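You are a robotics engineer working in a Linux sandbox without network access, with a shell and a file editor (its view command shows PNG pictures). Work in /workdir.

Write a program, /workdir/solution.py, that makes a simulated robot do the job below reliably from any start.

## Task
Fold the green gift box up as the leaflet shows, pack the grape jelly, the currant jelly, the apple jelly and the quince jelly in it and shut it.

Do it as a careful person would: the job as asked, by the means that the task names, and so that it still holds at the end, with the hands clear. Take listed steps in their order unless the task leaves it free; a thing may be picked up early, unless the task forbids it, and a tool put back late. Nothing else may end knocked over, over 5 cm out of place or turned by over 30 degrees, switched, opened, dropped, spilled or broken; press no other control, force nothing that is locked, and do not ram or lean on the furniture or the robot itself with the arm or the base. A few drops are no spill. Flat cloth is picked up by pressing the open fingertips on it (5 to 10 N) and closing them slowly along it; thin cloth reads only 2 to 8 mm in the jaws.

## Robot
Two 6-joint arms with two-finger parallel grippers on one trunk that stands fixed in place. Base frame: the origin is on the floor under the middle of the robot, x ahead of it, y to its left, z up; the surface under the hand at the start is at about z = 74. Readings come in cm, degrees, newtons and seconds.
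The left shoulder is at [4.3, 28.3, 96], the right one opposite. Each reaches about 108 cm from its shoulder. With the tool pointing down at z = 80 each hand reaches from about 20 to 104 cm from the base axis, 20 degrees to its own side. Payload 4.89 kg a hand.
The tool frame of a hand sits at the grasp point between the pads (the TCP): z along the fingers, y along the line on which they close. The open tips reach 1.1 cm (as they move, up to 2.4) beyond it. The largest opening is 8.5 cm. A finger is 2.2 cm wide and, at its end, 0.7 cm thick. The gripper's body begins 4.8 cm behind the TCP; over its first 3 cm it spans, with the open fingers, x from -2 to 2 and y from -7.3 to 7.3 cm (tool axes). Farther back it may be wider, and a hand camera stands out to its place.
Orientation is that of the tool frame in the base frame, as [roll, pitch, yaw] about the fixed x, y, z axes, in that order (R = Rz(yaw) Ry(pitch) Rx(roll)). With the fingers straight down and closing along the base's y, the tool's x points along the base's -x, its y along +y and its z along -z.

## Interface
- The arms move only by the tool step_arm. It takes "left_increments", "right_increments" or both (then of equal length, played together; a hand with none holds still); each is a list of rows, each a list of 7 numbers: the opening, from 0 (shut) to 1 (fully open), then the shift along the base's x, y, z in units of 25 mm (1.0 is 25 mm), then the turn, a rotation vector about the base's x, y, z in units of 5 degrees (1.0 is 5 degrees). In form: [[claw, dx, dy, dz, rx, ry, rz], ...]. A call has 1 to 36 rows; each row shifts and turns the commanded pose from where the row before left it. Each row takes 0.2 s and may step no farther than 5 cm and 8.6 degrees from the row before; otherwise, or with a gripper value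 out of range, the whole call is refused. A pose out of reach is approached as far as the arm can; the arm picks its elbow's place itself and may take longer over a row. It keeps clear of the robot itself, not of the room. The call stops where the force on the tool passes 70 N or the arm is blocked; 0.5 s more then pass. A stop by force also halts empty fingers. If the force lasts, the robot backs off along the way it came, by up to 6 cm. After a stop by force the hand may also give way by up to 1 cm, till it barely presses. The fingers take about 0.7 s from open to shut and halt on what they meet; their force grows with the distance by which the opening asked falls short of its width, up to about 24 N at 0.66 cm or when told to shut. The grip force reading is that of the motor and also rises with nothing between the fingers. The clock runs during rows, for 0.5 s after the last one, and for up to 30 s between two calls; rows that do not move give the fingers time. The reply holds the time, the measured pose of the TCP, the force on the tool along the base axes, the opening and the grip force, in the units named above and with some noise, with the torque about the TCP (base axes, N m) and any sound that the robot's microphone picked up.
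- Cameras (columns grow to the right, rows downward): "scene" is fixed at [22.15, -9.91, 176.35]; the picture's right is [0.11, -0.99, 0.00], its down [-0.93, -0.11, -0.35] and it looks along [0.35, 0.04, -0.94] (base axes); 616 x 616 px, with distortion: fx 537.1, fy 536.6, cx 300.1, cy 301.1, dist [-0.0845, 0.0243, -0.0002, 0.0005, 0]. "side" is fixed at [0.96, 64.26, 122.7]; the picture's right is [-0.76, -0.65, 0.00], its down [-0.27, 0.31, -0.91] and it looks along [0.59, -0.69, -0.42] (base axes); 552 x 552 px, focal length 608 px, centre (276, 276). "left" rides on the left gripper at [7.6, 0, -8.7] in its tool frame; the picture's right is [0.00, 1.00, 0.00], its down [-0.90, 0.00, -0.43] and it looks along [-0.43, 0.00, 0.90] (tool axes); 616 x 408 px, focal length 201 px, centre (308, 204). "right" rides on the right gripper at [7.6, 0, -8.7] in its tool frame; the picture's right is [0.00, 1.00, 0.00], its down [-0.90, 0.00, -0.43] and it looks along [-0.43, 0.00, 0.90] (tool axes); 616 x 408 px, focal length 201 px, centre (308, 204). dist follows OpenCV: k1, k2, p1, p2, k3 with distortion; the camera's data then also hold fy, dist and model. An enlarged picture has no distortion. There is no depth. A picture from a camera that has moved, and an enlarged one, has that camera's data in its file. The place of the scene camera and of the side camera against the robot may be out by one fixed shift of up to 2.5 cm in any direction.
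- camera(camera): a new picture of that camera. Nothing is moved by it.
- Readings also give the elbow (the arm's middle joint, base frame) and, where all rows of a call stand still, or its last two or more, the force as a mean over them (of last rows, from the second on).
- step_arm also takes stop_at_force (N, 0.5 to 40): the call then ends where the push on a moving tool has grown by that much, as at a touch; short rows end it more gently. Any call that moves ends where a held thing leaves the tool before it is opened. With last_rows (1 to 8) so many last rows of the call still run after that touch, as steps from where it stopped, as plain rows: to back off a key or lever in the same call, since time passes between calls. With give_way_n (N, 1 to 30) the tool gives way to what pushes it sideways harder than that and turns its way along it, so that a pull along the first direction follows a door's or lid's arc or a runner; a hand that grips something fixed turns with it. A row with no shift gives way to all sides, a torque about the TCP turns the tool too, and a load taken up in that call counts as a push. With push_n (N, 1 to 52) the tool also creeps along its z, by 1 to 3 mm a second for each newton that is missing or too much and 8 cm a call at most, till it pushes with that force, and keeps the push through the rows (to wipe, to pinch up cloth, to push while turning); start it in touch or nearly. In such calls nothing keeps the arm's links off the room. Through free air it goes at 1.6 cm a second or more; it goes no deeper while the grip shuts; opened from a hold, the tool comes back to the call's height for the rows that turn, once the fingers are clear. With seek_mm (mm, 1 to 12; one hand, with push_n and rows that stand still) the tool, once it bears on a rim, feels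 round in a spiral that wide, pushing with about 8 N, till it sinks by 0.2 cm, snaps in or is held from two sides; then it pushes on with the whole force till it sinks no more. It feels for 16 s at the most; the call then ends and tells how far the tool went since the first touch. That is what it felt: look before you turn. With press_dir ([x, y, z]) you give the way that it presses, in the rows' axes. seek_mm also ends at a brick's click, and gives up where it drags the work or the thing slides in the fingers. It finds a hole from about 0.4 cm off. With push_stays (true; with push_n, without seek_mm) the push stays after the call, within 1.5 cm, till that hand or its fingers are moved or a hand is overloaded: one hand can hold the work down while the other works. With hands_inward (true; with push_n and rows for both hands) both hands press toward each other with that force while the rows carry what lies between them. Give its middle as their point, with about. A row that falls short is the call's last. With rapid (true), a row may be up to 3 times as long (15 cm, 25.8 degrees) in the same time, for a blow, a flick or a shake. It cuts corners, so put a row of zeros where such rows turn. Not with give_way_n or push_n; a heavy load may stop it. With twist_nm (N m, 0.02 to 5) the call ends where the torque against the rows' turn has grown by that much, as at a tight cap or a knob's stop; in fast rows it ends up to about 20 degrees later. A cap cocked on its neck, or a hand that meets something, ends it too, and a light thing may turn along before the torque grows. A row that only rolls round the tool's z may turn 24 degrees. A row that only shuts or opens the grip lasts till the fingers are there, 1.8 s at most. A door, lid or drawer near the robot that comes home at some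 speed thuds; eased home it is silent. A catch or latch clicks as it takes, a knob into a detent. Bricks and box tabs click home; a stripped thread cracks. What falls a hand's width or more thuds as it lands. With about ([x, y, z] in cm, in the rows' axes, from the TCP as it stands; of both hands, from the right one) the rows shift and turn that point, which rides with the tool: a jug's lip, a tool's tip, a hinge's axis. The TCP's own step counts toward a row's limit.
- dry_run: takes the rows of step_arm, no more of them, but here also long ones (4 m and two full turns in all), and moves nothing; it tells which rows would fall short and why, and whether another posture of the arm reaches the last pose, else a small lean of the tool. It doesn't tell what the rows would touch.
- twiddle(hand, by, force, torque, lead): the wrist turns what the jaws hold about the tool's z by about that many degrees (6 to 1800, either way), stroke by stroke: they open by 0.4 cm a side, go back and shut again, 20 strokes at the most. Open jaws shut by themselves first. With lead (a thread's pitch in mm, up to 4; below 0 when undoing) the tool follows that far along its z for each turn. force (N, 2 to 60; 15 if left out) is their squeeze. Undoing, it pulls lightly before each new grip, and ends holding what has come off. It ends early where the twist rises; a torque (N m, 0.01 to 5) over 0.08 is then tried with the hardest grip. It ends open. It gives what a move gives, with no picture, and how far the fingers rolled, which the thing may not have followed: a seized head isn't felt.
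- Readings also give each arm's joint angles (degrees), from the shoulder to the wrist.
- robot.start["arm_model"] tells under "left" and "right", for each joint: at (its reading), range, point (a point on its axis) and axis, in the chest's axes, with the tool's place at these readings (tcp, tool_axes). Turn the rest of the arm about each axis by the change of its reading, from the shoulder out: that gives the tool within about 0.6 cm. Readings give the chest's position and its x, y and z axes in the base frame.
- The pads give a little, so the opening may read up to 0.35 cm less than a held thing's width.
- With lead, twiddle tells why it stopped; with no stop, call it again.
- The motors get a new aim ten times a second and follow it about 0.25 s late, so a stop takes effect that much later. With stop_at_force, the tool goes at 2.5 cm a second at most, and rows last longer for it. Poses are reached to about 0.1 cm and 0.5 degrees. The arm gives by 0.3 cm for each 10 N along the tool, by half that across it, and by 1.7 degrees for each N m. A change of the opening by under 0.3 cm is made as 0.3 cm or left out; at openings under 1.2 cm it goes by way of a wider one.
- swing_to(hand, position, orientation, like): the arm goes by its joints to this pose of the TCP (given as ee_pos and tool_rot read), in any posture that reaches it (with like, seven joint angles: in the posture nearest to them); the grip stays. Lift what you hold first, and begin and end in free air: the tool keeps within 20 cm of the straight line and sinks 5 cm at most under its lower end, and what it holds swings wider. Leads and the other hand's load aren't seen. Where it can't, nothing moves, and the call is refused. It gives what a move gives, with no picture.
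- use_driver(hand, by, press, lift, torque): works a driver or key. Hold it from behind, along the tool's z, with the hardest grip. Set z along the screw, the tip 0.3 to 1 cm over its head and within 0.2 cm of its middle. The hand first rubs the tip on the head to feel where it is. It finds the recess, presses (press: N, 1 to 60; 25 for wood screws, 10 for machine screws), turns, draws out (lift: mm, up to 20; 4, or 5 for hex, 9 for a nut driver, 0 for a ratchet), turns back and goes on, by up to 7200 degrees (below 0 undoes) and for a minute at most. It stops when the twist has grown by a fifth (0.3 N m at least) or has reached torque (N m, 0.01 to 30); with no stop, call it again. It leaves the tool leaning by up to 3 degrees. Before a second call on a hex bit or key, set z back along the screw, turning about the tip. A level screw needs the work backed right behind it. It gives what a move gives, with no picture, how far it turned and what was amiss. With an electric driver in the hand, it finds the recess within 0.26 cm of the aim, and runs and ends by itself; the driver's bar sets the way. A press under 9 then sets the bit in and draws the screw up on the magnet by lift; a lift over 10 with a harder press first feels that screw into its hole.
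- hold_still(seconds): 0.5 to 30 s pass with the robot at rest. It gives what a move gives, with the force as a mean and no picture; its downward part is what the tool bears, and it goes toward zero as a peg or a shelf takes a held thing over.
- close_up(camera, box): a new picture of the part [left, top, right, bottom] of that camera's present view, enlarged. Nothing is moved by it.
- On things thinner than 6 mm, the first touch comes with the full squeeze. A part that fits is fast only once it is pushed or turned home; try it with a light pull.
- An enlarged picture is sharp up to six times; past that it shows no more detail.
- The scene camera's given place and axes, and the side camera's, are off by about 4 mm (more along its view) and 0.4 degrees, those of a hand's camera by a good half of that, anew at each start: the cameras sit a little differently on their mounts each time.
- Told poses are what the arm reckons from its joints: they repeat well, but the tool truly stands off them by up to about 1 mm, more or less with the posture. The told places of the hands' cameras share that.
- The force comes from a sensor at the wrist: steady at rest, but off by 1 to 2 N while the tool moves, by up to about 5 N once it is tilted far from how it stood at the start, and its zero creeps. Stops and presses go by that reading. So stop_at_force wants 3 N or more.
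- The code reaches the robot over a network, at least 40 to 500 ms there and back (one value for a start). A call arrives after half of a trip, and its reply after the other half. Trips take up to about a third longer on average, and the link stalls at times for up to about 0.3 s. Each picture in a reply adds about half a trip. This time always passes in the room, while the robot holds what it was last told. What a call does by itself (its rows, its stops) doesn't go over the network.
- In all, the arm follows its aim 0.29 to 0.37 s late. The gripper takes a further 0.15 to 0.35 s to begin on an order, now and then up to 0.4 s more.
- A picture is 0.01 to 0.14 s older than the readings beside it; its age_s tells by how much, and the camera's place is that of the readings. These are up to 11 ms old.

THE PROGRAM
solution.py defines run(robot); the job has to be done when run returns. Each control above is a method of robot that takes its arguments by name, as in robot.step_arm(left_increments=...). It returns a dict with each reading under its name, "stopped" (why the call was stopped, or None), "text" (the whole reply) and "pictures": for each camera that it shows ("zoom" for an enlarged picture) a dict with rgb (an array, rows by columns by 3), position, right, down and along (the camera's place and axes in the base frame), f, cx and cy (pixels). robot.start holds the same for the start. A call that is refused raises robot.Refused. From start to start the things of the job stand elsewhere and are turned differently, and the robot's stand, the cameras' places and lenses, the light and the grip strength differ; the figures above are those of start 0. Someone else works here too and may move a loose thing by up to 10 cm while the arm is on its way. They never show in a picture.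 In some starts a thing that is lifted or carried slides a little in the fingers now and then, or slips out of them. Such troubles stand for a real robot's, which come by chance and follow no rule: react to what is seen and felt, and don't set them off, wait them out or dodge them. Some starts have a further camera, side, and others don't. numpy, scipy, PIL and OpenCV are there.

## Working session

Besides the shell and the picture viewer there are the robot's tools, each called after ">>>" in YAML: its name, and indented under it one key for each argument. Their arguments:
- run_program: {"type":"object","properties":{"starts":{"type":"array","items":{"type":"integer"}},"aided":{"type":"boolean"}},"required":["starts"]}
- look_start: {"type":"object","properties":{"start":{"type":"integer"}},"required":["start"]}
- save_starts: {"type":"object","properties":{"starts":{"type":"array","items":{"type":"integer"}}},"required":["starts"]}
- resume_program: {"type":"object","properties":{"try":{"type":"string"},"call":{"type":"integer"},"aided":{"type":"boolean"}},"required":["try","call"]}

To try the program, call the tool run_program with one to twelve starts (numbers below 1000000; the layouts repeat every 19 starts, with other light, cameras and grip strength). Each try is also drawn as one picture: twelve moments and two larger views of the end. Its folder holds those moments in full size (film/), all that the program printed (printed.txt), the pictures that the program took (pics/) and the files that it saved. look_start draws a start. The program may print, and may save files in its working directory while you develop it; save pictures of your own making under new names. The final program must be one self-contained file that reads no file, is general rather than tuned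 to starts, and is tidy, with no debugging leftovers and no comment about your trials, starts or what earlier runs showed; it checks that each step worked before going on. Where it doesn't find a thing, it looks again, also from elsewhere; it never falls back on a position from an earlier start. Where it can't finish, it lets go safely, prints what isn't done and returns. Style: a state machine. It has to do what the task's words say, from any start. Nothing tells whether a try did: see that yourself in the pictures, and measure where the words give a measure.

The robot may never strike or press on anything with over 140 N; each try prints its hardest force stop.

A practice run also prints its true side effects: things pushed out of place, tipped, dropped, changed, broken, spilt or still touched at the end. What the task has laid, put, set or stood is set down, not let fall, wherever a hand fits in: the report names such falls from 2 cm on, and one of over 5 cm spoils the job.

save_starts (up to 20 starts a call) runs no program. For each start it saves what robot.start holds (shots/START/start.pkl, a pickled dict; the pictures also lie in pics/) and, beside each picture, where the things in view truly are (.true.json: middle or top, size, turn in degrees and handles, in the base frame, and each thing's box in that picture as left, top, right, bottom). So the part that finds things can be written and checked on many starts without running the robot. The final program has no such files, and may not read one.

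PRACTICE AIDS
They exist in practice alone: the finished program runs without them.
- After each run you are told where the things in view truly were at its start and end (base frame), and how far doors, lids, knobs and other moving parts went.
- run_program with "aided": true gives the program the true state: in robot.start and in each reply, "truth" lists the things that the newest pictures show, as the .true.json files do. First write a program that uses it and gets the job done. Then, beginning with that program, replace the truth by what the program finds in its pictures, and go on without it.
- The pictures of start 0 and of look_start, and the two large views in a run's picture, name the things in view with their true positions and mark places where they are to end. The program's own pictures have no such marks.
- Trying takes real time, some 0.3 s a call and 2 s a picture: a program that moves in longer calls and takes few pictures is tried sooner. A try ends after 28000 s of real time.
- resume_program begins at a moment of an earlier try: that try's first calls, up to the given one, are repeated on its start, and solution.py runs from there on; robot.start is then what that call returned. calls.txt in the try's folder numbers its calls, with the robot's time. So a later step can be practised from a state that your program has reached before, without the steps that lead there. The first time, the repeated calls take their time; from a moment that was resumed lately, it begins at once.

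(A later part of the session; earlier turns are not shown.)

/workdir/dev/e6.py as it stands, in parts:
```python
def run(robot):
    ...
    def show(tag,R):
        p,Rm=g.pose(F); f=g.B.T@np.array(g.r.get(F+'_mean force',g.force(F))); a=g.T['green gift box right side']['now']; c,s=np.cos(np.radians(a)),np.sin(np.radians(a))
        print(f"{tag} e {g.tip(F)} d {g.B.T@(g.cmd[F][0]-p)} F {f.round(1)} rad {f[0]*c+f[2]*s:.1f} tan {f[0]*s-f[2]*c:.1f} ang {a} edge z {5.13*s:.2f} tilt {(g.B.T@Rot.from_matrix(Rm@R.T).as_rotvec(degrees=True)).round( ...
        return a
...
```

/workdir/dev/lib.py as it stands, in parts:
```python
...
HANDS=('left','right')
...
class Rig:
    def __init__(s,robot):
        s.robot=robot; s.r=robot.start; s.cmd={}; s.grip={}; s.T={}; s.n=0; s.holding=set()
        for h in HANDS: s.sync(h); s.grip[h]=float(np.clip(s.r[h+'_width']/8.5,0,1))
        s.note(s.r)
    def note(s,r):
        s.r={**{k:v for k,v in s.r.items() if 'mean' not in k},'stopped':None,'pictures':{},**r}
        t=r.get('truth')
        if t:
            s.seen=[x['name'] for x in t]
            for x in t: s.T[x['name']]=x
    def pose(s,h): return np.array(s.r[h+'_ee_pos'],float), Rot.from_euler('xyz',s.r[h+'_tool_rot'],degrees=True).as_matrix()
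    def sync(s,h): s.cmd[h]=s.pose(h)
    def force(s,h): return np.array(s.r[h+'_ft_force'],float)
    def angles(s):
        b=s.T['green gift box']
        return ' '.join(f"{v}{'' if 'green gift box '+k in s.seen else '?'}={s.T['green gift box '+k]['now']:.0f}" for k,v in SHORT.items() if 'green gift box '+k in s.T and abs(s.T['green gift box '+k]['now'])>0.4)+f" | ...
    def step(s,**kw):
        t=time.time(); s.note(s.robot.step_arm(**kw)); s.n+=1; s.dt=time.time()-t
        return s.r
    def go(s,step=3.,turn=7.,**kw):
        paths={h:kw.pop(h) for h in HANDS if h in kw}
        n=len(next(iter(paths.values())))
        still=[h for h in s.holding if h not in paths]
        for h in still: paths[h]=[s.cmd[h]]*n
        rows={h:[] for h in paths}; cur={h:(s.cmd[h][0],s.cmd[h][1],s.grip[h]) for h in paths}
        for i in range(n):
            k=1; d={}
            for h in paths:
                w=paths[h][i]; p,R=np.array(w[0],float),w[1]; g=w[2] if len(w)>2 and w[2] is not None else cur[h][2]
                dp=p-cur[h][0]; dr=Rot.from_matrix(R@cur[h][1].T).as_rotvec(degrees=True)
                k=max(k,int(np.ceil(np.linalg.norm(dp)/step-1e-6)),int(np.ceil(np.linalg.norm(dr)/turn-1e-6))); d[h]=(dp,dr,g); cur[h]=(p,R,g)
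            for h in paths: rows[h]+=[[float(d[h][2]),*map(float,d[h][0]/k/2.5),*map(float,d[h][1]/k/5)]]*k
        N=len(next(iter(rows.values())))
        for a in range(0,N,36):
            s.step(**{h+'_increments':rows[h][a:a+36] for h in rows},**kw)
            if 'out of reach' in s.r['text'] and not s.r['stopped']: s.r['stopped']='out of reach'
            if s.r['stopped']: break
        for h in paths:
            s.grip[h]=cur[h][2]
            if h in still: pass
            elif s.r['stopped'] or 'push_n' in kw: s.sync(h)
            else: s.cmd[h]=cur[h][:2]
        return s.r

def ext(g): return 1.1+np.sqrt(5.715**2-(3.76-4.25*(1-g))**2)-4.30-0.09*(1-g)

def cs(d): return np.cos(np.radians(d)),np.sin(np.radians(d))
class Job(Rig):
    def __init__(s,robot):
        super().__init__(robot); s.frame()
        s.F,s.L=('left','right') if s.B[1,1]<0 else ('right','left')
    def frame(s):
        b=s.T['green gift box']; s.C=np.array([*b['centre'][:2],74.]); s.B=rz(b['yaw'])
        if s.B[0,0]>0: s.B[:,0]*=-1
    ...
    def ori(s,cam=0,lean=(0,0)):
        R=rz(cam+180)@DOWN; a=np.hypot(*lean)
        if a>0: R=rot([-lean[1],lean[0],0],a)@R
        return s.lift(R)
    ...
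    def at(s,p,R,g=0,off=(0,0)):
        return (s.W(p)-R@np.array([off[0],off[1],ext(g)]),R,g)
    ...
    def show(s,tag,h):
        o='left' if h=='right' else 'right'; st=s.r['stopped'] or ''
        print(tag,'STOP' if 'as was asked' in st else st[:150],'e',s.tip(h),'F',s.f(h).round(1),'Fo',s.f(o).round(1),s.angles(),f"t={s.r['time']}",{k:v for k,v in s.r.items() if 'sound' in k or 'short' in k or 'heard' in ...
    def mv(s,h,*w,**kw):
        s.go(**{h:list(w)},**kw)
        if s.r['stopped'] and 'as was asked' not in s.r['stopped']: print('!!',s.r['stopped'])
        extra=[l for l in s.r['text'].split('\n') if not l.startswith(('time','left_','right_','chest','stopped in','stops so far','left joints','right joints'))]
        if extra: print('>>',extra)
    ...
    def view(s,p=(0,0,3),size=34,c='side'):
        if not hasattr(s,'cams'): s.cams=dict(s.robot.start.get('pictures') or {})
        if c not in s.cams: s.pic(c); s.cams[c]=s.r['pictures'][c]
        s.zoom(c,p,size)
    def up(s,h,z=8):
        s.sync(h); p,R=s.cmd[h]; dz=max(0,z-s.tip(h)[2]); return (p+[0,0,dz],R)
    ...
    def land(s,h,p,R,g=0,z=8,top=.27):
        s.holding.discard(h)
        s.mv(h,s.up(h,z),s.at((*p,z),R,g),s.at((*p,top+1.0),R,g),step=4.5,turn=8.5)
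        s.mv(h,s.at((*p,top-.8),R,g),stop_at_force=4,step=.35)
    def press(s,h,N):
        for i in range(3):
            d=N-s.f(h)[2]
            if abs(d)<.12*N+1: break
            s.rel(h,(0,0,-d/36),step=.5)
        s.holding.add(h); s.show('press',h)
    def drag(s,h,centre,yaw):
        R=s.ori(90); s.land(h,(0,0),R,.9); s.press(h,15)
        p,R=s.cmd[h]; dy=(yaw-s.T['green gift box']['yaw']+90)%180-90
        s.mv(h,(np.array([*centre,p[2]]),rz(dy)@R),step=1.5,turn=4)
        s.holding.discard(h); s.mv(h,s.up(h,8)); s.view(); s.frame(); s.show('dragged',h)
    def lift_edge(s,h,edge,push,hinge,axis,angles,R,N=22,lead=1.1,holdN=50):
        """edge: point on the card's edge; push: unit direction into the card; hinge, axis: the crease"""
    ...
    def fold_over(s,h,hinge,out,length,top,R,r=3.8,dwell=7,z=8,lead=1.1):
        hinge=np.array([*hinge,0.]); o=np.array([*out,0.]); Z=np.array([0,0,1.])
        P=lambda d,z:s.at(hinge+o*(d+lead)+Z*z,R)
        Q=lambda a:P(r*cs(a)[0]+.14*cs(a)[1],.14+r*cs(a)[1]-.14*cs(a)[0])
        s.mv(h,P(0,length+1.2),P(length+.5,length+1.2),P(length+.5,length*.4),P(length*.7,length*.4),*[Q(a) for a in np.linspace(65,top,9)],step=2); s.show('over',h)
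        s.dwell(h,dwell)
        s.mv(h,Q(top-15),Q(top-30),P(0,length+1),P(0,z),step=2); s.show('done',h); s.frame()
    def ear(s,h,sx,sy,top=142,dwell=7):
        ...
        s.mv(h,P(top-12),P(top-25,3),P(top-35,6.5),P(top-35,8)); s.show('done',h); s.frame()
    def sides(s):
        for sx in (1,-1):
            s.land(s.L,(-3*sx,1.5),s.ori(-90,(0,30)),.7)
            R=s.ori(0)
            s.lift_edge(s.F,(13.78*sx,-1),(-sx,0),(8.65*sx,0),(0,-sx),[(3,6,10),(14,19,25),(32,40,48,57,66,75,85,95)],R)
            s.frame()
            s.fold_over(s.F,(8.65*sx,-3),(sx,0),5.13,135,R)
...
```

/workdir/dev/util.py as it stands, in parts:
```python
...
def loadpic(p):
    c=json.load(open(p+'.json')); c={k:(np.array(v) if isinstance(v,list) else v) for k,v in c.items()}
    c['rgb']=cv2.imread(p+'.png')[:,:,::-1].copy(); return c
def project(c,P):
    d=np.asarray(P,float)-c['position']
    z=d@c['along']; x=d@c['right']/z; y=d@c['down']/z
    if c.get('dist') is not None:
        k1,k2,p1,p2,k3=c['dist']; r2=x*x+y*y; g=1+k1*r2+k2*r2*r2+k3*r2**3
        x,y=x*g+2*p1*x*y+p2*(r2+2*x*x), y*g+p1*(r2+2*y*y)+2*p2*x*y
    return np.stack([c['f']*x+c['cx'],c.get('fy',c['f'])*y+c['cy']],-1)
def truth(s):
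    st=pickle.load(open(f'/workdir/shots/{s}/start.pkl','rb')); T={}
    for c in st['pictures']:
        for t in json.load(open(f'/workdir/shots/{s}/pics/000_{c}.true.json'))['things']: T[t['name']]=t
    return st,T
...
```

View /workdir/runs/014_start9/film.png

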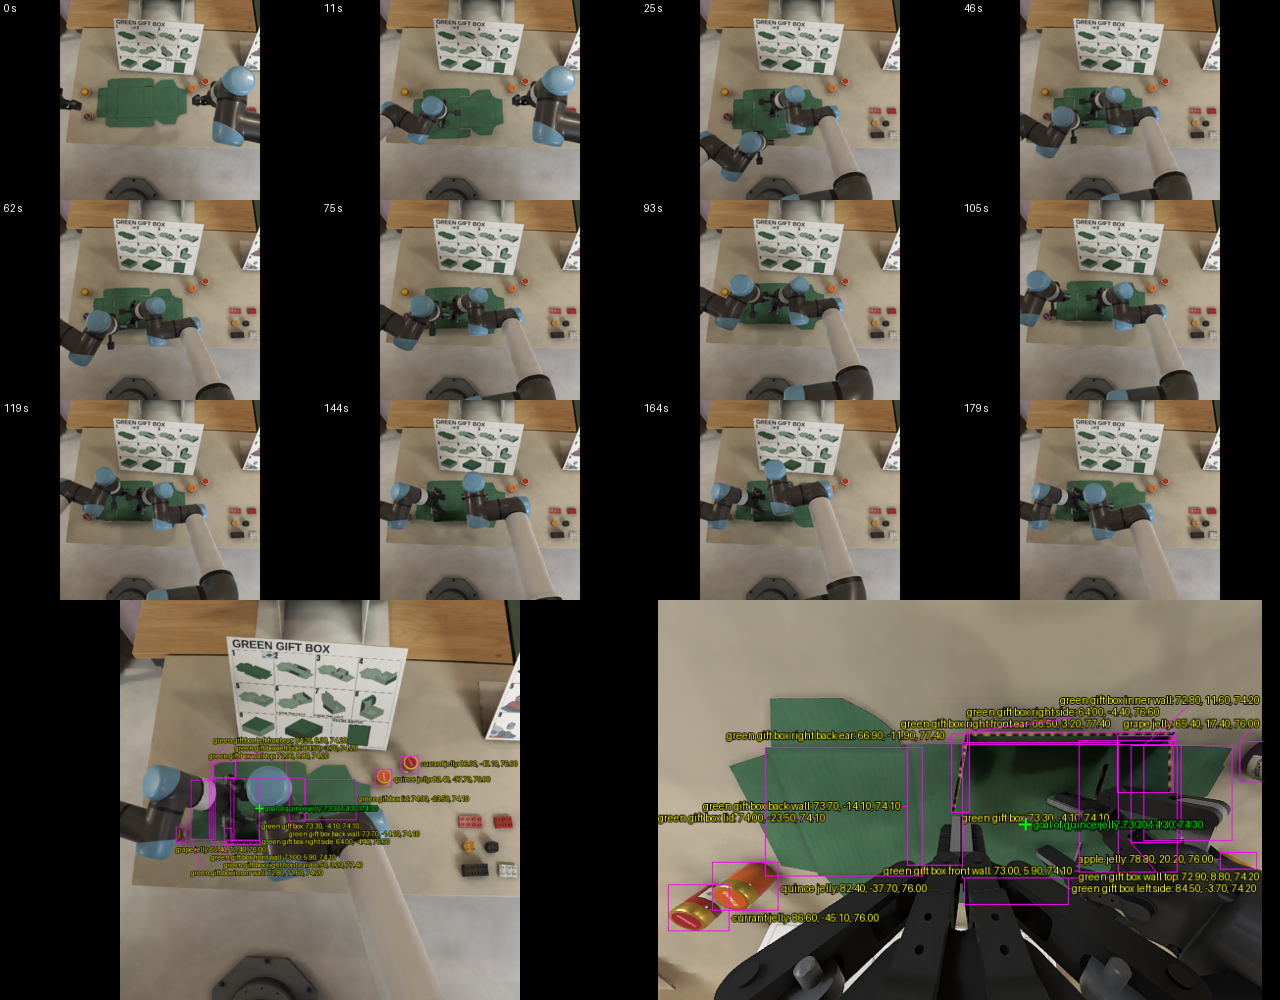

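```bash
cd /workdir
for r in 005 006 007 008; do echo == $r; cut -c1-150 runs/${r}_start9/printed.txt | head -24; done
```

```text
== 005
touch stopped in r e [-3.02  4.93  0.78] F [ 1.9 -0.1  1.4] Fh [ 1.9 -0.1  1.4]  | [74.7, -4.5, 74.1] -177.0 t0 t=5.1
push  e [-3.03  4.93  0.74] F [ 7.3  -0.18 20.9 ] Fh [ 7.3  -0.18 20.9 ]  | [74.8, -4.5, 74.1] -177.0 t0 t=6.5
touch stopped in r e [14.37 -3.07  0.03] F [ 0.3  -0.02  1.5 ] Fh [ 6.52  0.16 21.6 ]  | [74.8, -4.5, 74.1] -177.0 t0 t=9.1
in stopped in r e [13.61 -3.09  0.08] F [-0.12 -0.29 -0.2 ] Fh [ 3.81  0.1  20.4 ]  | [74.9, -4.5, 74.1] -178.0 t0 t=11.5
in  e [13.42 -3.13  0.03] F [ 6.59 -2.25  1.  ] Fh [ 2.61  0.16 19.9 ]  | [74.9, -4.5, 74.1] -178.0 t0 t=13.0
up  e [13.38 -3.1   0.42] F [ 5.49 -4.09 -0.7 ] Fh [ 1.81  0.11 19.4 ] Rs=4 | [74.9, -4.5, 74.1] -178.0 t0 t=14.7
up  e [13.31 -3.08  0.8 ] F [ 5.95 -3.12 -1.8 ] Fh [ 1.07 -0.56 19.3 ] Rs=9 | [75.0, -4.5, 74.1] -178.0 t0 t=16.4
up  e [12.97 -3.05  1.5 ] F [-0.2  -0.09  0.  ] Fh [ 0.88 -0.35 19.4 ]  | [75.0, -4.6, 74.1] -178.0 t0 t=18.1
up  e [12.32 -3.09  1.95] F [-0.4   0.02  0.  ] Fh [ 0.69 -0.14 19.9 ]  | [75.0, -4.6, 74.1] -178.0 t0 t=19.7
pic  e [12.32 -3.09  1.95] F [-0.4   0.02  0.  ] Fh [ 0.69 -0.14 19.9 ]  | [75.0, -4.6, 74.1] -178.0 t0 t=19.7
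== 006
touch stop e [-2.93  2.02  0.8 ] F [2.5 0.2 1.6] Fo [-0.5 -1.2  0.2]  | [74.7, -4.5, 74.1] -177.0 t0 t=5.1 
push  e [-3.04  2.05  0.77] F [ 6.2 -0.2 30.7] Fo [-0.6 -1.3  0.2]  | [74.7, -4.5, 74.1] -177.0 t0 t=7.2 
touch stop e [15.59 -1.03 -0.  ] F [0.3 0.2 2. ] Fo [ 6.8 -0.7 34.1]  | [74.7, -4.5, 74.1] -177.0 t0 t=9.8 
in stop e [15.44 -1.06 -0.01] F [-1.4 -0.1  1.7] Fo [ 6.6 -0.4 34.4]  | [74.7, -4.5, 74.1] -177.0 t0 t=11.1 
in  e [14.75 -0.98 -0.  ] F [12.2 -1.2  5.7] Fo [ 5.6 -0.7 33.6]  | [74.8, -4.5, 74.1] -177.0 t0 t=12.8 
up  e [14.69 -1.    0.31] F [10.2 -0.9 -0.6] Fo [ 3.8 -0.7 33.5] Rs=3 | [74.8, -4.5, 74.1] -177.0 t0 t=14.3 
up  e [14.58 -1.02  0.87] F [ 9.3 -0.7 -1.5] Fo [ 3.1 -0.8 33.5] Rs=10 | [74.9, -4.5, 74.1] -178.0 t0 t=15.8 
up  e [13.97 -1.    1.52] F [-0.2  0.2  0. ] Fo [ 3.7 -0.4 34.1]  | [74.9, -4.5, 74.1] -178.0 t0 t=17.2 
up  e [12.62 -1.02  2.23] F [-0.2  0.2  0.3] Fo [ 3.8 -0.2 33.8]  | [74.9, -4.5, 74.1] -178.0 t0 t=18.9 
up  e [10.85 -0.93  2.94] F [ 0.2 -0.4  0.5] Fo [ 3.3 -0.6 33.4]  | [74.9, -4.5, 74.1] -178.0 t0 t=20.8 
release  e [12.71 -0.98  2.92] F [-1.  -0.4  0.4] Fo [ 3.8 -0.7 34. ]  | [74.9, -4.5, 74.1] -178.0 t0 t=23.4 
pic  e [12.71 -0.98  2.92] F [-1.  -0.4  0.4] Fo [ 3.8 -0.7 34. ]  | [74.9, -4.5, 74.1] -178.0 t0 t=23.4 
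== 007
push  e [-3.05  2.04  0.77] F [ 5.9  0.3 30.7] Fo [-0.7 -1.3  0.2]  | [74.7, -4.5, 74.1] -177.0 t0 t=7.3 
A touch stop e [15.32 -0.96 -0.01] F [0.5 0.1 2.2] Fo [ 6.9 -0.3 34.4]  | [74.8, -4.5, 74.1] -177.0 t0 t=11.7 
in stop e [14.74 -1.02  0.02] F [ 1.2 -0.4  0.4] Fo [ 6.1 -0.3 34.5]  | [74.8, -4.5, 74.1] -177.0 t0 t=15.2 
up  e [13.19 -0.99  2.53] F [-0.2 -0.3  0. ] Fo [ 4.3 -0.1 34.2]  | [74.9, -4.5, 74.1] -178.0 t0 t=18.3 
release  e [15.17 -1.03  2.56] F [-0.7 -0.5  0.4] Fo [ 3.6 -0.3 34. ]  | [74.9, -4.5, 74.1] -178.0 t0 t=19.6 
B touch stop e [15.39 -0.97 -0.  ] F [0.4 0.1 1.8] Fo [ 4.6 -0.3 34.2]  | [74.9, -4.5, 74.1] -178.0 t0 t=23.1 
in stop e [14.65 -0.98 -0.01] F [ 2.2 -0.   1.1] Fo [ 4.  -0.1 34.1]  | [74.9, -4.5, 74.1] -178.0 t0 t=26.8 
up  e [13.64 -0.99  2.4 ] F [ 0.1 -0.2  0. ] Fo [ 4.   0.2 34.1]  | [74.9, -4.5, 74.1] -178.0 t0 t=29.5 
release  e [15.64 -1.06  2.38] F [-1.   0.3  0.8] Fo [ 4.2  0.3 34.5]  | [74.9, -4.5, 74.1] -178.0 t0 t=30.8 
C touch stop e [11.78 -0.94  0.16] F [ 1.  -0.8  2.1] Fo [ 4.2 -0.2 34.4]  | [74.9, -4.5, 74.1] -178.0 t0 t=36.3 
in  e [10.4  -0.86  0.39] F [2.6 0.4 5. ] Fo [ 4.1 -0.  34.1]  | [74.9, -4.5, 74.1] -178.0 t0 t=40.3 
up  e [ 6.92 -0.93  2.73] F [-0.3  0.   0.9] Fo [ 4.2 -0.1 34.1]  | [74.9, -4.5, 74.1] -177.0 t0 t=43.4 
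release  e [ 8.88 -0.95  2.69] F [-1.2 -0.6 -0.5] Fo [ 4.1 -0.4 34. ]  | [74.9, -4.5, 74.1] -177.0 t0 t=44.7 
D touch stop e [15.43 -0.88  0.13] F [0.3 0.5 1.9] Fo [ 4.1 -0.5 34.4]  | [74.9, -4.5, 74.1] -177.0 t0 t=50.2 
in stop e [14.64 -0.92  0.17] F [ 2.1 -0.3  1.2] Fo [ 4.6 -0.4 34.3]  | [74.9, -4.5, 74.1] -177.0 t0 t=53.9 
up  e [13.23 -0.9   2.71] F [ 0.4 -0.6  0.2] Fo [ 4.2 -0.3 33.7]  | [75.0, -4.5, 74.1] -178.0 t0 t=57.0 
release  e [15.22 -0.97  2.74] F [-0.5 -0.1  0.5] Fo [ 4.2 -0.5 34.1]  | [75.0, -4.5, 74.1] -178.0 t0 t=58.2 
== 008
push  e [-3.06  2.05  0.77] F [ 6.5 -0.4 34.1] Fo [-0.6 -1.3  0.2]  | [74.7, -4.5, 74.1] -177.0 t0 t=7.2 
C touch e [ 9.93 -1.03  0.25] d [0. 0. 0.] F [-0.6 -1.2  0.2] rad -0.6 tan -0.2 ang 0.0 edge z 0.00 tilt [-0.1 -0.   0.1] T [ 0.09 -0.02  0.  ] [74.8,
in e [ 9.41 -1.03  0.27] d [-0.08  0.   -0.02] F [-0.6 -1.2  0.2] rad -0.6 tan -0.2 ang 0.0 edge z 0.00 tilt [-0.2  0.1 -0. ] T [ 0.06 -0.03 -0.02] [7
in e [ 9.39 -1.03  0.25] d [-0.21  0.    0.  ] F [-0.6 -1.2  0.2] rad -0.6 tan -0.2 ang 0.0 edge z 0.00 tilt [-0.2 -0.1  0. ] T [ 0.1  -0.11 -0.03] [7
in e [ 9.38 -1.02  0.26] d [-0.34 -0.01  0.01] F [-0.6 -1.2  0.2] rad -0.6 tan -0.2 ang -0.0 edge z -0.00 tilt [-0.2 -0.2 -0.1] T [ 0.07 -0.16 -0.05] 
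in e [ 9.33 -1.04  0.25] d [-0.44  0.01  0.02] F [-0.6 -1.2  0.2] rad -0.6 tan -0.2 ang -0.0 edge z -0.00 tilt [-0.2 -0.5 -0.2] T [ 0.05 -0.24 -0.09] 
in e [ 9.28 -1.03  0.24] d [-0.54  0.01  0.03] F [-0.6 -1.2  0.2] rad -0.6 tan -0.2 ang 0.0 edge z 0.00 tilt [-0.2 -0.6 -0.3] T [ 0.07 -0.25 -0.11] [7
in e [ 9.14 -1.03  0.25] d [-0.55 -0.    0.02] F [-0.6 -1.2  0.2] rad -0.6 tan -0.2 ang -0.0 edge z -0.00 tilt [-0.3 -0.6 -0.3] T [ 0.   -0.18 -0.15] 
in e [ 9.07 -1.01  0.25] d [-0.62 -0.02  0.02] F [-0.6 -1.2  0.2] rad -0.6 tan -0.2 ang 0.0 edge z 0.00 tilt [-0.3 -0.7 -0.4] T [ 0.05 -0.23 -0.16] [7
up e [ 9.02 -1.02  0.34] d [-0.59 -0.01  0.18] F [-0.6 -1.2  0.2] rad -0.6 tan -0.2 ang 1.0 edge z 0.09 tilt [-0.3 -0.5 -0.3] T [ 0.09 -0.14 -0.18] [7
up e [ 8.97 -1.01  0.54] d [-0.56 -0.02  0.22] F [-0.6 -1.2  0.2] rad -0.6 tan -0.2 ang 3.5 edge z 0.31 tilt [-0.3 -0.5 -0.3] T [ 0.14 -0.21 -0.17] [7
up e [ 8.9  -1.    0.88] d [-0.52 -0.03  0.13] F [-0.6 -1.2  0.2] rad -0.6 tan -0.3 ang 7.0 edge z 0.63 tilt [-0.3 -0.5 -0.3] T [ 0.06 -0.21 -0.16] [7
up e [ 8.87 -0.99  1.  ] d [-0.52 -0.04  0.17] F [-0.6 -1.2  0.2] rad -0.6 tan -0.3 ang 8.5 edge z 0.76 tilt [-0.3 -0.4 -0.3] T [ 0.04 -0.2  -0.13] [7
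up e [ 8.84 -0.98  1.12] d [-0.52 -0.05  0.21] F [-0.6 -1.2  0.2] rad -0.6 tan -0.3 ang 10.0 edge z 0.89 tilt [-0.3 -0.4 -0.3] T [ 0.07 -0.12 -0.12] [
up e [ 8.77 -0.98  1.33] d [-0.49 -0.05  0.16] F [-0.6 -1.2  0.2] rad -0.5 tan -0.3 ang 12.4 edge z 1.10 tilt [-0.3 -0.4 -0.3] T [ 0.1  -0.25 -0.14] [
up e [ 8.7  -0.98  1.46] d [-0.47 -0.05  0.18] F [-0.6 -1.2  0.2] rad -0.5 tan -0.3 ang 13.9 edge z 1.23 tilt [-0.3 -0.3 -0.1] T [-0.   -0.24 -0.05] [
up e [ 8.64 -0.96  1.65] d [-0.46 -0.07  0.15] F [-0.6 -1.2  0.2] rad -0.5 tan -0.3 ang 16.0 edge z 1.41 tilt [-0.3 -0.3 -0.2] T [ 0.12 -0.18 -0.07] [
up e [ 8.55 -0.97  1.88] d [-0.45 -0.06  0.15] F [-0.6 -1.2  0.2] rad -0.5 tan -0.4 ang 18.8 edge z 1.65 tilt [-0.3 -0.3 -0.2] T [ 0.03 -0.26 -0.11] [
up e [ 8.44 -0.95  2.14] d [-0.44 -0.08  0.12] F [-0.6 -1.2  0.2] rad -0.5 tan -0.4 ang 21.8 edge z 1.91 tilt [-0.3 -0.3 -0.1] T [ 0.04 -0.12 -0.05] [
up e [ 8.25 -0.95  2.52] d [-0.44 -0.08  0.1 ] F [-0.6 -1.2  0.2] rad -0.5 tan -0.4 ang 26.7 edge z 2.31 tilt [-0.3 -0.4 -0.1] T [ 0.1  -0.17 -0.04] [
up e [ 7.94 -0.94  3.03] d [-0.4  -0.08  0.  ] F [-0.6 -1.2  0.2] rad -0.4 tan -0.5 ang 33.5 edge z 2.83 tilt [-0.2 -0.4 -0.2] T [ 0.02 -0.19 -0.09] [
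release  e [ 9.48 -1.02  2.98] F [-0.6 -0.7  0. ] Fo [ 4.1 -0.3 46.2] Rs=11 | [75.3, -4.6, 74.1] -178.0 t0 t=36.5 
```

```bash
cd /workdir; cat > dev/kin.py <<'E'
import numpy as np
from scipy.spatial.transform import Rotation as Rot
class Arm:
    def __init__(s,start,h):
        m=start['arm_model'][h]; k=[0,1,3,4,5,6]
        s.q0=np.array(m['at'])[k]; s.p=np.array(m['point'])[k]+[0,0,96]; s.a=np.array(m['axis'])[k]; s.a/=np.linalg.norm(s.a,axis=1)[:,None]
        s.lim=np.array(m['range'])[k]; s.tcp=np.array(m['tcp'])+[0,0,96]; s.R=np.array(m['tool_axes']).T; s.q=s.q0.copy()
    def fk(s,q):
        R=np.eye(3); t=np.zeros(3); P=[]; A=[]
        for i in range(6):
            P.append(R@s.p[i]+t); A.append(R@s.a[i])
            Ri=Rot.from_rotvec(s.a[i]*np.radians(q[i]-s.q0[i])).as_matrix()
            t=t+R@(s.p[i]-Ri@s.p[i]); R=R@Ri
        return R@s.tcp+t,R@s.R,np.array(P),np.array(A)
    def ik(s,p,R,q=None):
        q=(s.q if q is None else q).copy()
        for it in range(40):
            pp,RR,P,A=s.fk(q); e=np.r_[p-pp,20*Rot.from_matrix(R@RR.T).as_rotvec()]
            if np.linalg.norm(e)<.03: break
            J=np.r_[np.cross(A,pp-P).T,20*A.T]
            d=np.degrees(np.linalg.solve(J.T@J+.5*np.eye(6),J.T@e)); q=np.clip(q+d*min(1,15/np.abs(d).max()),s.lim[:,0],s.lim[:,1])
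        return q,np.linalg.norm(e)
    def caps(s,q,g):
        p,R,P,A=s.fk(q); T=lambda x,y,z:p+R@[x,y,z]; w=4.25*g
        inw=P[1]-P[0]; inw/=np.linalg.norm(inw); c=T(0,0,-24.2); rad=(c-P[4])/np.linalg.norm(c-P[4]); e=P[2]+inw*13
        L=[('upper',P[1],e,6),('elbow',e,P[2],6),('fore',P[2],P[3],4.5),('w1',P[3],P[4],4.3),('w2',P[4]-rad*2,c,4.3),('w3',T(0,0,-26.5),T(0,0,-16),4.2),('base',T(0,0,-16),T(0,0,-10),3.9),
           ('knuck',T(0,-4.4-g,-6.3),T(0,4.4+g,-6.3),2.1),('cam',T(3,0,-12),T(7.8,0,-9.3),2.4)]
        for k in (-1,1): L+=[('link',T(0,k*(4.4+g),-6),T(0,k*(w+.9),-1.8),1.5),('fing',T(0,k*(w+.6),-2),T(0,k*(w+.4),1.4-1.2*g),1.15)]
        return L
def segdist(a,b,c,d):
    t=np.linspace(0,1,9)[:,None]; X=a+(b-a)*t; u=np.clip((X-c)@(d-c)/((d-c)@(d-c)),0,1)[:,None]
    return np.linalg.norm(X-c-u*(d-c),axis=1).min()
def clearance(A,B):
    return min((min(segdist(a,b,c,d),segdist(c,d,a,b))-r-t,n,m) for n,a,b,r in A for m,c,d,t in B if np.linalg.norm(a+b-c-d)/2<(np.linalg.norm(a-b)+np.linalg.norm(c-d))/2+r+t+15 or n==m=='upper')
E
python3 - <<'E'
import sys,pickle; sys.path.insert(0,'/workdir/dev')
from kin import *; from util import *
import glob
st=pickle.load(open('/workdir/shots/9/start.pkl','rb'))
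ims=[]
for cam in ('scene','side'):
    c=loadpic(f'/workdir/shots/9/pics/000_{cam}'); im=c['rgb'].copy()
    for h in ('left','right'):
        a=Arm(st,h)
        for n,p,q,r in a.caps(a.q0,1):
            for t in np.linspace(0,1,3):
                X=p+(q-p)*t; z=(X-c['position'])@c['along']
                if z>10:
                    u=project(c,X)
                    if abs(u).max()<2000: cv2.circle(im,(int(u[0]),int(u[1])),int(r*c['f']/z),(255,255,0),1)
    ims.append(cv2.resize(im,(616,616)))
cv2.imwrite('/workdir/dev/o.png',np.hstack(ims)[:,:,::-1])
E
```

```text
(no output)
```

View /workdir/dev/o.png

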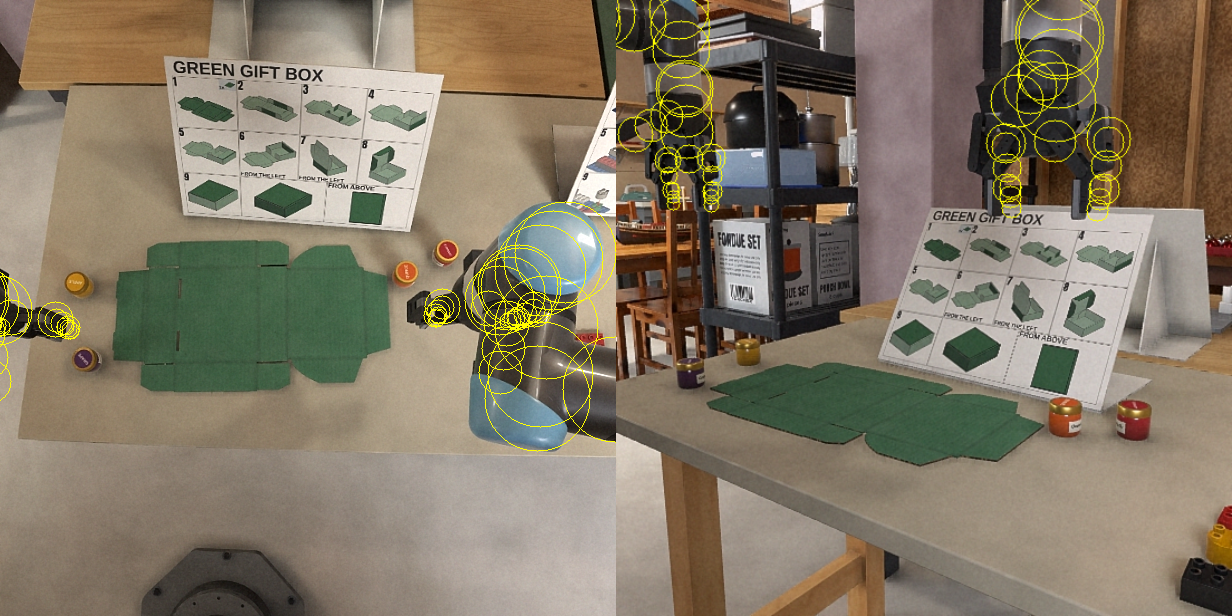

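```bash
cd /workdir; cat > dev/mock.py <<'E'
"""kinematic dry run of solution.py: reach and arm-arm clearance.  usage: mock.py start [x y yaw]"""
import sys,pickle,io,contextlib; sys.path.insert(0,'/workdir/dev'); sys.path.insert(0,'/workdir')
from kin import *; from util import truth
import traceback
class Mock:
    mock=True
    class Refused(Exception): pass
    def __init__(s,n,pose=None):
        s.start,T=truth(n); s.T=T
        if pose: T['green gift box']['centre'][:2]=pose[:2]; T['green gift box']['yaw']=pose[2]
        s.start['truth']=list(T.values()); s.arm={h:Arm(s.start,h) for h in('left','right')}
        s.p={h:np.array(s.start[h+'_ee_pos']) for h in s.arm}; s.R={h:Rot.from_euler('xyz',s.start[h+'_tool_rot'],degrees=True).as_matrix() for h in s.arm}; s.g={h:1. for h in s.arm}; s.n=0; s.t=0
    def reply(s,stop=None):
        r={'stopped':stop,'text':'','time':round(s.t,1),'pictures':{}}
        for h in s.arm: r.update({h+'_ee_pos':s.p[h].tolist(),h+'_tool_rot':Rot.from_matrix(s.R[h]).as_euler('xyz',degrees=True).tolist(),h+'_ft_force':[0,0,0],h+'_wrist_torque':[0,0,0],h+'_width':s.g[h]*8.53,h+'_gripper_force':0})
        return r
    def step_arm(s,**kw):
        s.n+=1; rows={h:kw[h+'_increments'] for h in s.arm if h+'_increments' in kw}; N=len(next(iter(rows.values()))); worst=(99,); bad=0; stop=None
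        for i in range(N):
            moved=False
            for h in rows:
                r=np.array(rows[h][i]); assert np.linalg.norm(r[1:4])*2.5<=5 and np.linalg.norm(r[4:])*5<=8.6,'row too long'
                if np.abs(r[1:]).max()<1e-9 and r[0]==s.g[h]: continue
                moved=True; s.g[h]=r[0]; s.p[h]=s.p[h]+r[1:4]*2.5; s.R[h]=Rot.from_rotvec(r[4:]*5,degrees=True).as_matrix()@s.R[h]
                s.arm[h].q,e=s.arm[h].ik(s.p[h],s.R[h]); bad=max(bad,e,(6-s.arm[h].q[2])/10)
                if 'stop_at_force' in kw and r[3]<0 and (s.p[h]+s.R[h][:,2]*(2.4-1.3*s.g[h]))[2]<74.3: stop='as was asked'
            s.t+=.2
            if moved: worst=min(worst,(*clearance(*[s.arm[h].caps(s.arm[h].q,s.g[h]) for h in s.arm]),i,N))
            if stop: break
        s.t+=.9
        if worst[0]<1.5 or bad>.2:
            where=' < '.join(f'{f.name}:{f.lineno}' for f in traceback.extract_stack()[::-1] if 'solution' in f.filename and f.name not in('step','go','mv','rel'))
            print(f'call {s.n}: clear {worst[0]:.1f} {worst[1:]} reach err {bad:.1f}',where,file=sys.stderr)
        return s.reply(stop)
    def hold_still(s,**kw): return s.reply()
    def camera(s,camera): return {'pictures':{camera:s.start['pictures'][camera]}}
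    def close_up(s,**kw): return {}
if __name__=='__main__':
    import solution
    m=Mock(int(sys.argv[1]),[float(x) for x in sys.argv[2:5]] or None)
    with contextlib.redirect_stdout(io.StringIO()): solution.run(m)
    print('calls',m.n,'time',round(m.t))
E
python3 - <<'E'
s=open('/workdir/dev/lib.py').read()
a=s.index('    def go(s,'); b=s.index('def ext(g)')
s=s[:a]+'''    def go(s,step=3.,turn=7.,**kw):
        paths={h:kw.pop(h) for h in HANDS if h in kw}
        n=len(next(iter(paths.values())))
        still=[h for h in s.holding if h not in paths]
        for h in still: paths[h]=[s.cmd[h]]*n
        way=[]; cur={h:(s.cmd[h][0],s.cmd[h][1],s.grip[h]) for h in paths}
        for i in range(n):
            k=1; d={}
            for h in paths:
                w=paths[h][i]; p,R=np.array(w[0],float),w[1]; g=w[2] if len(w)>2 and w[2] is not None else cur[h][2]
                dp=p-cur[h][0]; dr=Rot.from_matrix(R@cur[h][1].T).as_rotvec(degrees=True)
                k=max(k,int(np.ceil(np.linalg.norm(dp)/step-1e-6)),int(np.ceil(np.linalg.norm(dr)/turn-1e-6))); d[h]=(cur[h],dp,dr,g); cur[h]=(p,R,g)
            for j in range(1,k+1): way.append({h:(c[0]+dp*j/k,Rot.from_rotvec(dr*j/k,degrees=True).as_matrix()@c[1],g) for h,(c,dp,dr,g) in d.items()})
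        while way:
            rows={h:[] for h in paths}; m=0
            for w in way[:36]:
                d={h:(w[h][0]-s.cmd[h][0],Rot.from_matrix(w[h][1]@s.cmd[h][1].T).as_rotvec(degrees=True)) for h in paths}
                k=max(max(1,int(np.ceil(np.linalg.norm(a)/4.9)),int(np.ceil(np.linalg.norm(b)/8.55))) for a,b in d.values())
                if len(rows[h])+k>36: break
                for h in paths:
                    rows[h]+=[[float(w[h][2]),*map(float,d[h][0]/k/2.5),*map(float,d[h][1]/k/5)]]*k; s.cmd[h]=w[h][:2]; s.grip[h]=w[h][2]
                m+=1
            s.step(**{h+'_increments':rows[h] for h in rows},**kw)
            if 'out of reach' in s.r['text'] and not s.r['stopped']: s.r['stopped']='out of reach'
            if s.r['stopped'] or 'push_n' in kw:
                for h in paths:
                    if h not in still: s.sync(h)
            if s.r['stopped'] and 'left the tool' in s.r['stopped']:
                print('(left the tool)'); m=max(0,int(s.r['stopped'].split()[3])-1); s.r['stopped']=None
            elif s.r['stopped']: break
            way=way[m:]
        return s.r

'''+s[b:]
s=s.replace("s.holding=set()","s.holding=set(); s.mock=hasattr(robot,'mock')")
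s=s.replace("""        for i in range(3):
            d=N""","""        for i in range(0 if s.mock else 3):
            d=N""").replace("""        for i in range(3):
            f=-s.f""","""        for i in range(0 if s.mock else 3):
            f=-s.f""")
s=s.replace("if s.r['stopped'] and 'as was asked' not in s.r['stopped']: print('!!',s.r['stopped'])","if s.r['stopped'] and 'as was asked' not in s.r['stopped']: raise RuntimeError(s.r['stopped']+s.r['text'][-300:])")
a=s.index('    def sides(s):')
s=s[:a]+'''    def goto(s,h,p,R=None,g=0,z=8):
        s.holding.discard(h); s.mv(h,s.up(h,z),s.at(p,s.ori() if R is None else R,g),step=4.5,turn=8.5)
    def sides(s):
        for sx in (1,-1):
            if sx<0: s.goto(s.L,(3,12,8),s.ori(0,(0,30))); s.goto(s.F,(-13,-4,8))
            s.land(s.L,(-2*sx,1.5),s.ori(0,(0,30)))
            R=s.ori(0)
            s.lift_edge(s.F,(13.78*sx,-1.5),(-sx,0),(8.65*sx,0),(0,-sx),[(3,6,10,14,19,25),(32,40,48,57,66,75,85,95)],R,N=26)
            s.frame()
            s.fold_over(s.F,(8.65*sx,-3.5),(sx,0),5.13,135,R)
    def ears(s):
        s.goto(s.F,(-11,-12,8))
        s.land(s.L,(0,3),s.ori(0,(0,30))); s.press(s.L,20)
        for sx in (-1,1): s.ear(s.F,sx,-1)
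        s.goto(s.L,(0,12,8),s.ori(0,(0,30))); s.goto(s.L,(-11,12,8))
        s.land(s.F,(0,-2),s.ori(0,(0,-30))); s.press(s.F,20)
        for sx in (-1,1): s.ear(s.L,sx,1)
'''
s=s.replace("""        s.holding.discard(h); s.mv(h,s.up(h,8)); s.view(); s.frame(); s.show('dragged',h)""","""        s.holding.discard(h); s.mv(h,s.up(h,8)); s.view(); s.frame(); s.show('dragged',h)""")
s=s.replace("R=s.ori(90); s.land(h,(0,0),R,.9); s.press(h,15)","R=s.ori(0); s.land(h,(0,0),R,.9); s.press(h,20)")
open('/workdir/dev/lib.py','w').write(s)
E
cat > dev/e10.py <<'E'
def run(robot):
    g=Job(robot)
    if not g.mock: g.drag(g.F,(68,-3),180)
    g.goto(g.F,(13,-4,8))
    g.sides(); g.view(); g.show('sides',g.F)
    g.ears(); g.view(); g.show('ears',g.F)
E
cat dev/lib.py dev/e10.py > solution.py; python3 dev/mock.py 9 68 -3 180
```

```text
calls 42 time 135
```

```bash
cd /workdir; cp solution.py /tmp/s.py; sed 's/range(3)/range(0)/; s/g.drag.*//' runs/014_start9/solution.py > solution.py; python3 dev/mock.py 9 68 -3 180; cp /tmp/s.py solution.py
```

```text
calls 41 time 139call 13: clear 0.6 ('knuck', 'knuck', 3, 6) reach err 0.0 land:103 < sides:148 < run:165
call 15: clear -2.1 ('link', 'cam', 2, 9) reach err 0.0 land:103 < lift_edge:120 < sides:150 < run:165
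call 20: clear 1.0 ('cam', 'cam', 7, 8) reach err 0.0 lift_edge:129 < sides:150 < run:165
call 21: clear -0.5 ('cam', 'cam', 19, 20) reach err 0.0 fold_over:134 < sides:152 < run:165
call 23: clear 0.2 ('cam', 'cam', 0, 5) reach err 0.0 fold_over:136 < sides:152 < run:165
call 36: clear 1.2 ('cam', 'cam', 20, 21) reach err 0.0 ear:143 < ears:160 < run:166
call 38: clear 1.1 ('cam', 'knuck', 2, 5) reach err 0.0 ear:145 < ears:160 < run:166
call 39: clear 1.1 ('cam', 'knuck', 1, 22) reach err 0.0 ear:143 < ears:160 < run:166
call 41: clear 1.1 ('cam', 'knuck', 2, 5) reach err 0.0 ear:145 < ears:160 < run:166
```

>>> run_program:
  starts: [9]
  aided: true

```text
start 9: the program crashed; ended at 42 s after 16 calls; force stops 0; side effects: jelly box is still touched; picture: runs/015_start9/film.png
truly, at the start (base frame, cm): green gift box middle [74.7, -4.5, 74.1], turned -177.0 degrees; grape jelly middle [65.4, 17.2, 76.0], turned 47.0 degrees; green gift box inside top [74.7, -4.7, 74.3], turned -177.0 degrees; currant jelly middle [86.6, -45.1, 76.0], turned -155.0 degrees; apple jelly middle [78.8, 20.2, 76.0], turned 85.0 degrees; quince jelly middle [82.4, -37.7, 76.0], turned 5.0 degrees; green gift box inner wall middle [74.0, 11.2, 74.1], turned to -0.0 degrees (shut 90.0, open 0.0); green gift box right front ear middle [63.1, 5.0, 74.1], turned to -0.0 degrees (shut 90.0, open 0.0); green gift box wall top middle [74.2, 8.3, 74.1], turned to -0.0 degrees (shut 90.0, open 0.0); green gift box lid flap middle [76.0, -32.9, 74.1], turned to 0.0 degrees (shut 90.0, open 0.0); green gift box front wall middle [74.3, 5.4, 74.1], turned to -0.0 degrees (shut 90.0, open 0.0); green gift box right lid wing middle [65.5, -24.7, 74.1], turned to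 0.0 degrees (shut 90.0, open 0.0); green gift box lid middle [75.6, -23.9, 74.1], turned to 0.0 degrees (shut 90.0, open 0.0); yellow round brick middle [64.5, -60.7, 75.2], turned -86.0 degrees; green gift box right side middle [63.5, -5.0, 74.1], turned to -0.0 degrees (shut 90.0, open 0.0); green gift box left front ear middle [85.5, 6.0, 74.1], turned to -0.0 degrees (shut 90.0, open 0.0)
truly, at the end (base frame, cm): green gift box middle [75.0, -4.5, 74.1], turned -178.0 degrees; grape jelly middle [65.4, 17.2, 76.0], turned 47.0 degrees; green gift box inside top [75.0, -4.7, 74.3], turned -178.0 degrees; currant jelly middle [86.6, -45.1, 76.0], turned -155.0 degrees; apple jelly middle [78.8, 20.2, 76.0], turned 85.0 degrees; quince jelly middle [82.4, -37.7, 76.0], turned 5.0 degrees; green gift box back wall middle [75.4, -14.5, 74.1], turned to 0.0 degrees (shut 90.0, open 0.0); green gift box right side middle [63.8, -5.0, 74.2], turned to 0.0 degrees (shut 90.0, open 0.0); green gift box left side middle [86.2, -4.1, 74.2], turned to 0.0 degrees (shut 90.0, open 0.0); green gift box left front ear middle [85.8, 5.9, 74.2], turned to 0.0 degrees (shut 90.0, open 0.0); green gift box right back ear middle [64.2, -14.9, 74.2], turned to 0.0 degrees (shut 90.0, open 0.0); green gift box front wall middle [74.6, 5.4, 74.2], turned to 0.0 degrees (shut 90.0, open 0.0); green gift box left back ear middle [86.6, -14.0, 74.2], turned to 0.0 degrees (shut 90.0, open 0.0); green gift box right front ear middle [63.4, 5.0, 74.2], turned to 0.0 degrees (shut 90.0, open 0.0); green gift box wall top middle [74.5, 8.3, 74.2], turned to -0.0 degrees (shut 90.0, open 0.0); green gift box lid middle [75.8, -23.9, 74.1], turned to -0.0 degrees (shut 90.0, open 0.0)
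truly, parts that move: green gift box inner wall turns from 90 (shut) to 0 (open) degrees: -0 at the start, -0 to -0 on the way, -0 at the end; green gift box right front ear turns from 90 (shut) to 0 (open) degrees: -0 at the start, -0 to -0 on the way, 0 at the end; green gift box wall top turns from 90 (shut) to 0 (open) degrees: -0 at the start, -0 to -0 on the way, -0 at the end; green gift box lid flap turns from 90 (shut) to 0 (open) degrees: 0 at the start, 0 to 0 on the way, 0 at the end; green gift box front wall turns from 90 (shut) to 0 (open) degrees: -0 at the start, -0 to -0 on the way, 0 at the end; green gift box right lid wing turns from 90 (shut) to 0 (open) degrees: 0 at the start, 0 to 0 on the way, 0 at the end; green gift box lid turns from 90 (shut) to 0 (open) degrees: 0 at the start, 0 to 0 on the way, -0 at the end; green gift box right side turns from 90 (shut) to 0 (open) degrees: -0 at the start, -0 to -0 on the way, 0 at the end
table STOP e [15.62 -1.5  -0.01] F [-0.3 -0.5  1.2] Fo [ 1.6 -0.1  1. ]  | [74.7, -4.5, 74.1] -177.0 t0 t=11.0 
press STOP e [-1.94  1.53  0.44] F [ 1.6 -0.1  1. ] Fo [-0.3 -0.5  1.2]  | [74.7, -4.5, 74.1] -177.0 t0 t=11.0 
in  e [14.56 -1.46  0.01] F [-0.  -0.5  0.2] Fo [1.7 0.5 0.4]  | [75.0, -4.5, 74.1] -178.0 t0 t=12.7 
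arc  e [14.06 -1.53  2.17] F [-0.4 -0.3  0. ] Fo [1.7 0.6 0.3]  | [75.0, -4.5, 74.1] -178.0 t0 t=14.8 
arc  e [ 9.05 -1.53  5.24] F [-0.6  0.4  0.2] Fo [2.2 0.4 0.2]  | [75.0, -4.5, 74.1] -178.0 t0 t=17.3 
over  e [ 7.15 -3.52  2.86] F [0.3 0.1 0.4] Fo [1.6 0.1 0.2]  | [75.0, -4.5, 74.2] -178.0 t0 t=22.2 
done  e [ 9.76 -3.48  7.95] F [-0.1 -0.5 -0.1] Fo [ 1.5  0.3 -0.1]  | [75.0, -4.5, 74.2] -178.0 t0 t=32.0 
Traceback (most recent call last):
  File "solution.py", line 175, in run
    g.sides(); g.view(); g.show('sides',g.F)
    ~~~~~~~^^
  File "solution.py", line 161, in sides
    s.lift_edge(s.F,(13.78*sx,-1.5),(-sx,0),(8.65*sx,0),(0,-sx),[(3,6,10,14,19,25),(32,40,48,57,66,75,85,95)],R,N=26)
    ~~~~~~~~~~~^^^^^^^^^^^^^^^^^^^^^^^^^^^^^^^^^^^^^^^^^^^^^^^^^^^^^^^^^^^^^^^^^^^^^^^^^^^^^^^^^^^^^^^^^^^^^^^^^^^^^^
  File "solution.py", line 128, in lift_edge
    s.land(h,(edge-push*(lead+.7))[:2],R,0,top=0); s.show('table',h)
    ~~~~~~^^^^^^^^^^^^^^^^^^^^^^^^^^^^^^^^^^^^^^^
  File "solution.py", line 111, in land
    s.mv(h,s.up(h,z),s.at((*p,z),R,g),s.at((*p,top+1.0),R,g),step=4.5,turn=8.5)
    ~~~~^^^^^^^^^^^^^^^^^^^^^^^^^^^^^^^^^^^^^^^^^^^^^^^^^^^^^^^^^^^^^^^^^^^^^^^
  File "solution.py", line 90, in mv
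    if s.r['stopped'] and 'as was asked' not in s.r['stopped']: raise RuntimeError(s.r['stopped']+s.r['text'][-300:])
                                                                ^^^^^^^^^^^^^^^^^^^^^^^^^^^^^^^^^^^^^^^^^^^^^^^^^^^^^
RuntimeError: out of reacht_width: 0.0
right_gripper_force: 28.0
right_joint angles: [7.6, 48.4, 0.0, 85.9, 137.6, 60.0, 6.8]
right_elbow: [37.39, -37.11, 124.22]
left joints allow a turn about the tool's z of: [190.0, -150.0]
chest position: [0.0, -0.01, 95.99]
chest axes: [[1.0, 0.0, 0.0], [0.0, 1.0, 0.0], [0.0, 0.0, 1.0]]
```

```bash
cd /workdir; sed -i "s/hasattr(robot,'mock')/type(robot).__name__=='Mock'/; s/+s.r\['text'\]\[-300:\]//" dev/lib.py; cat dev/lib.py dev/e10.py > solution.py
```

```text
(no output)
```

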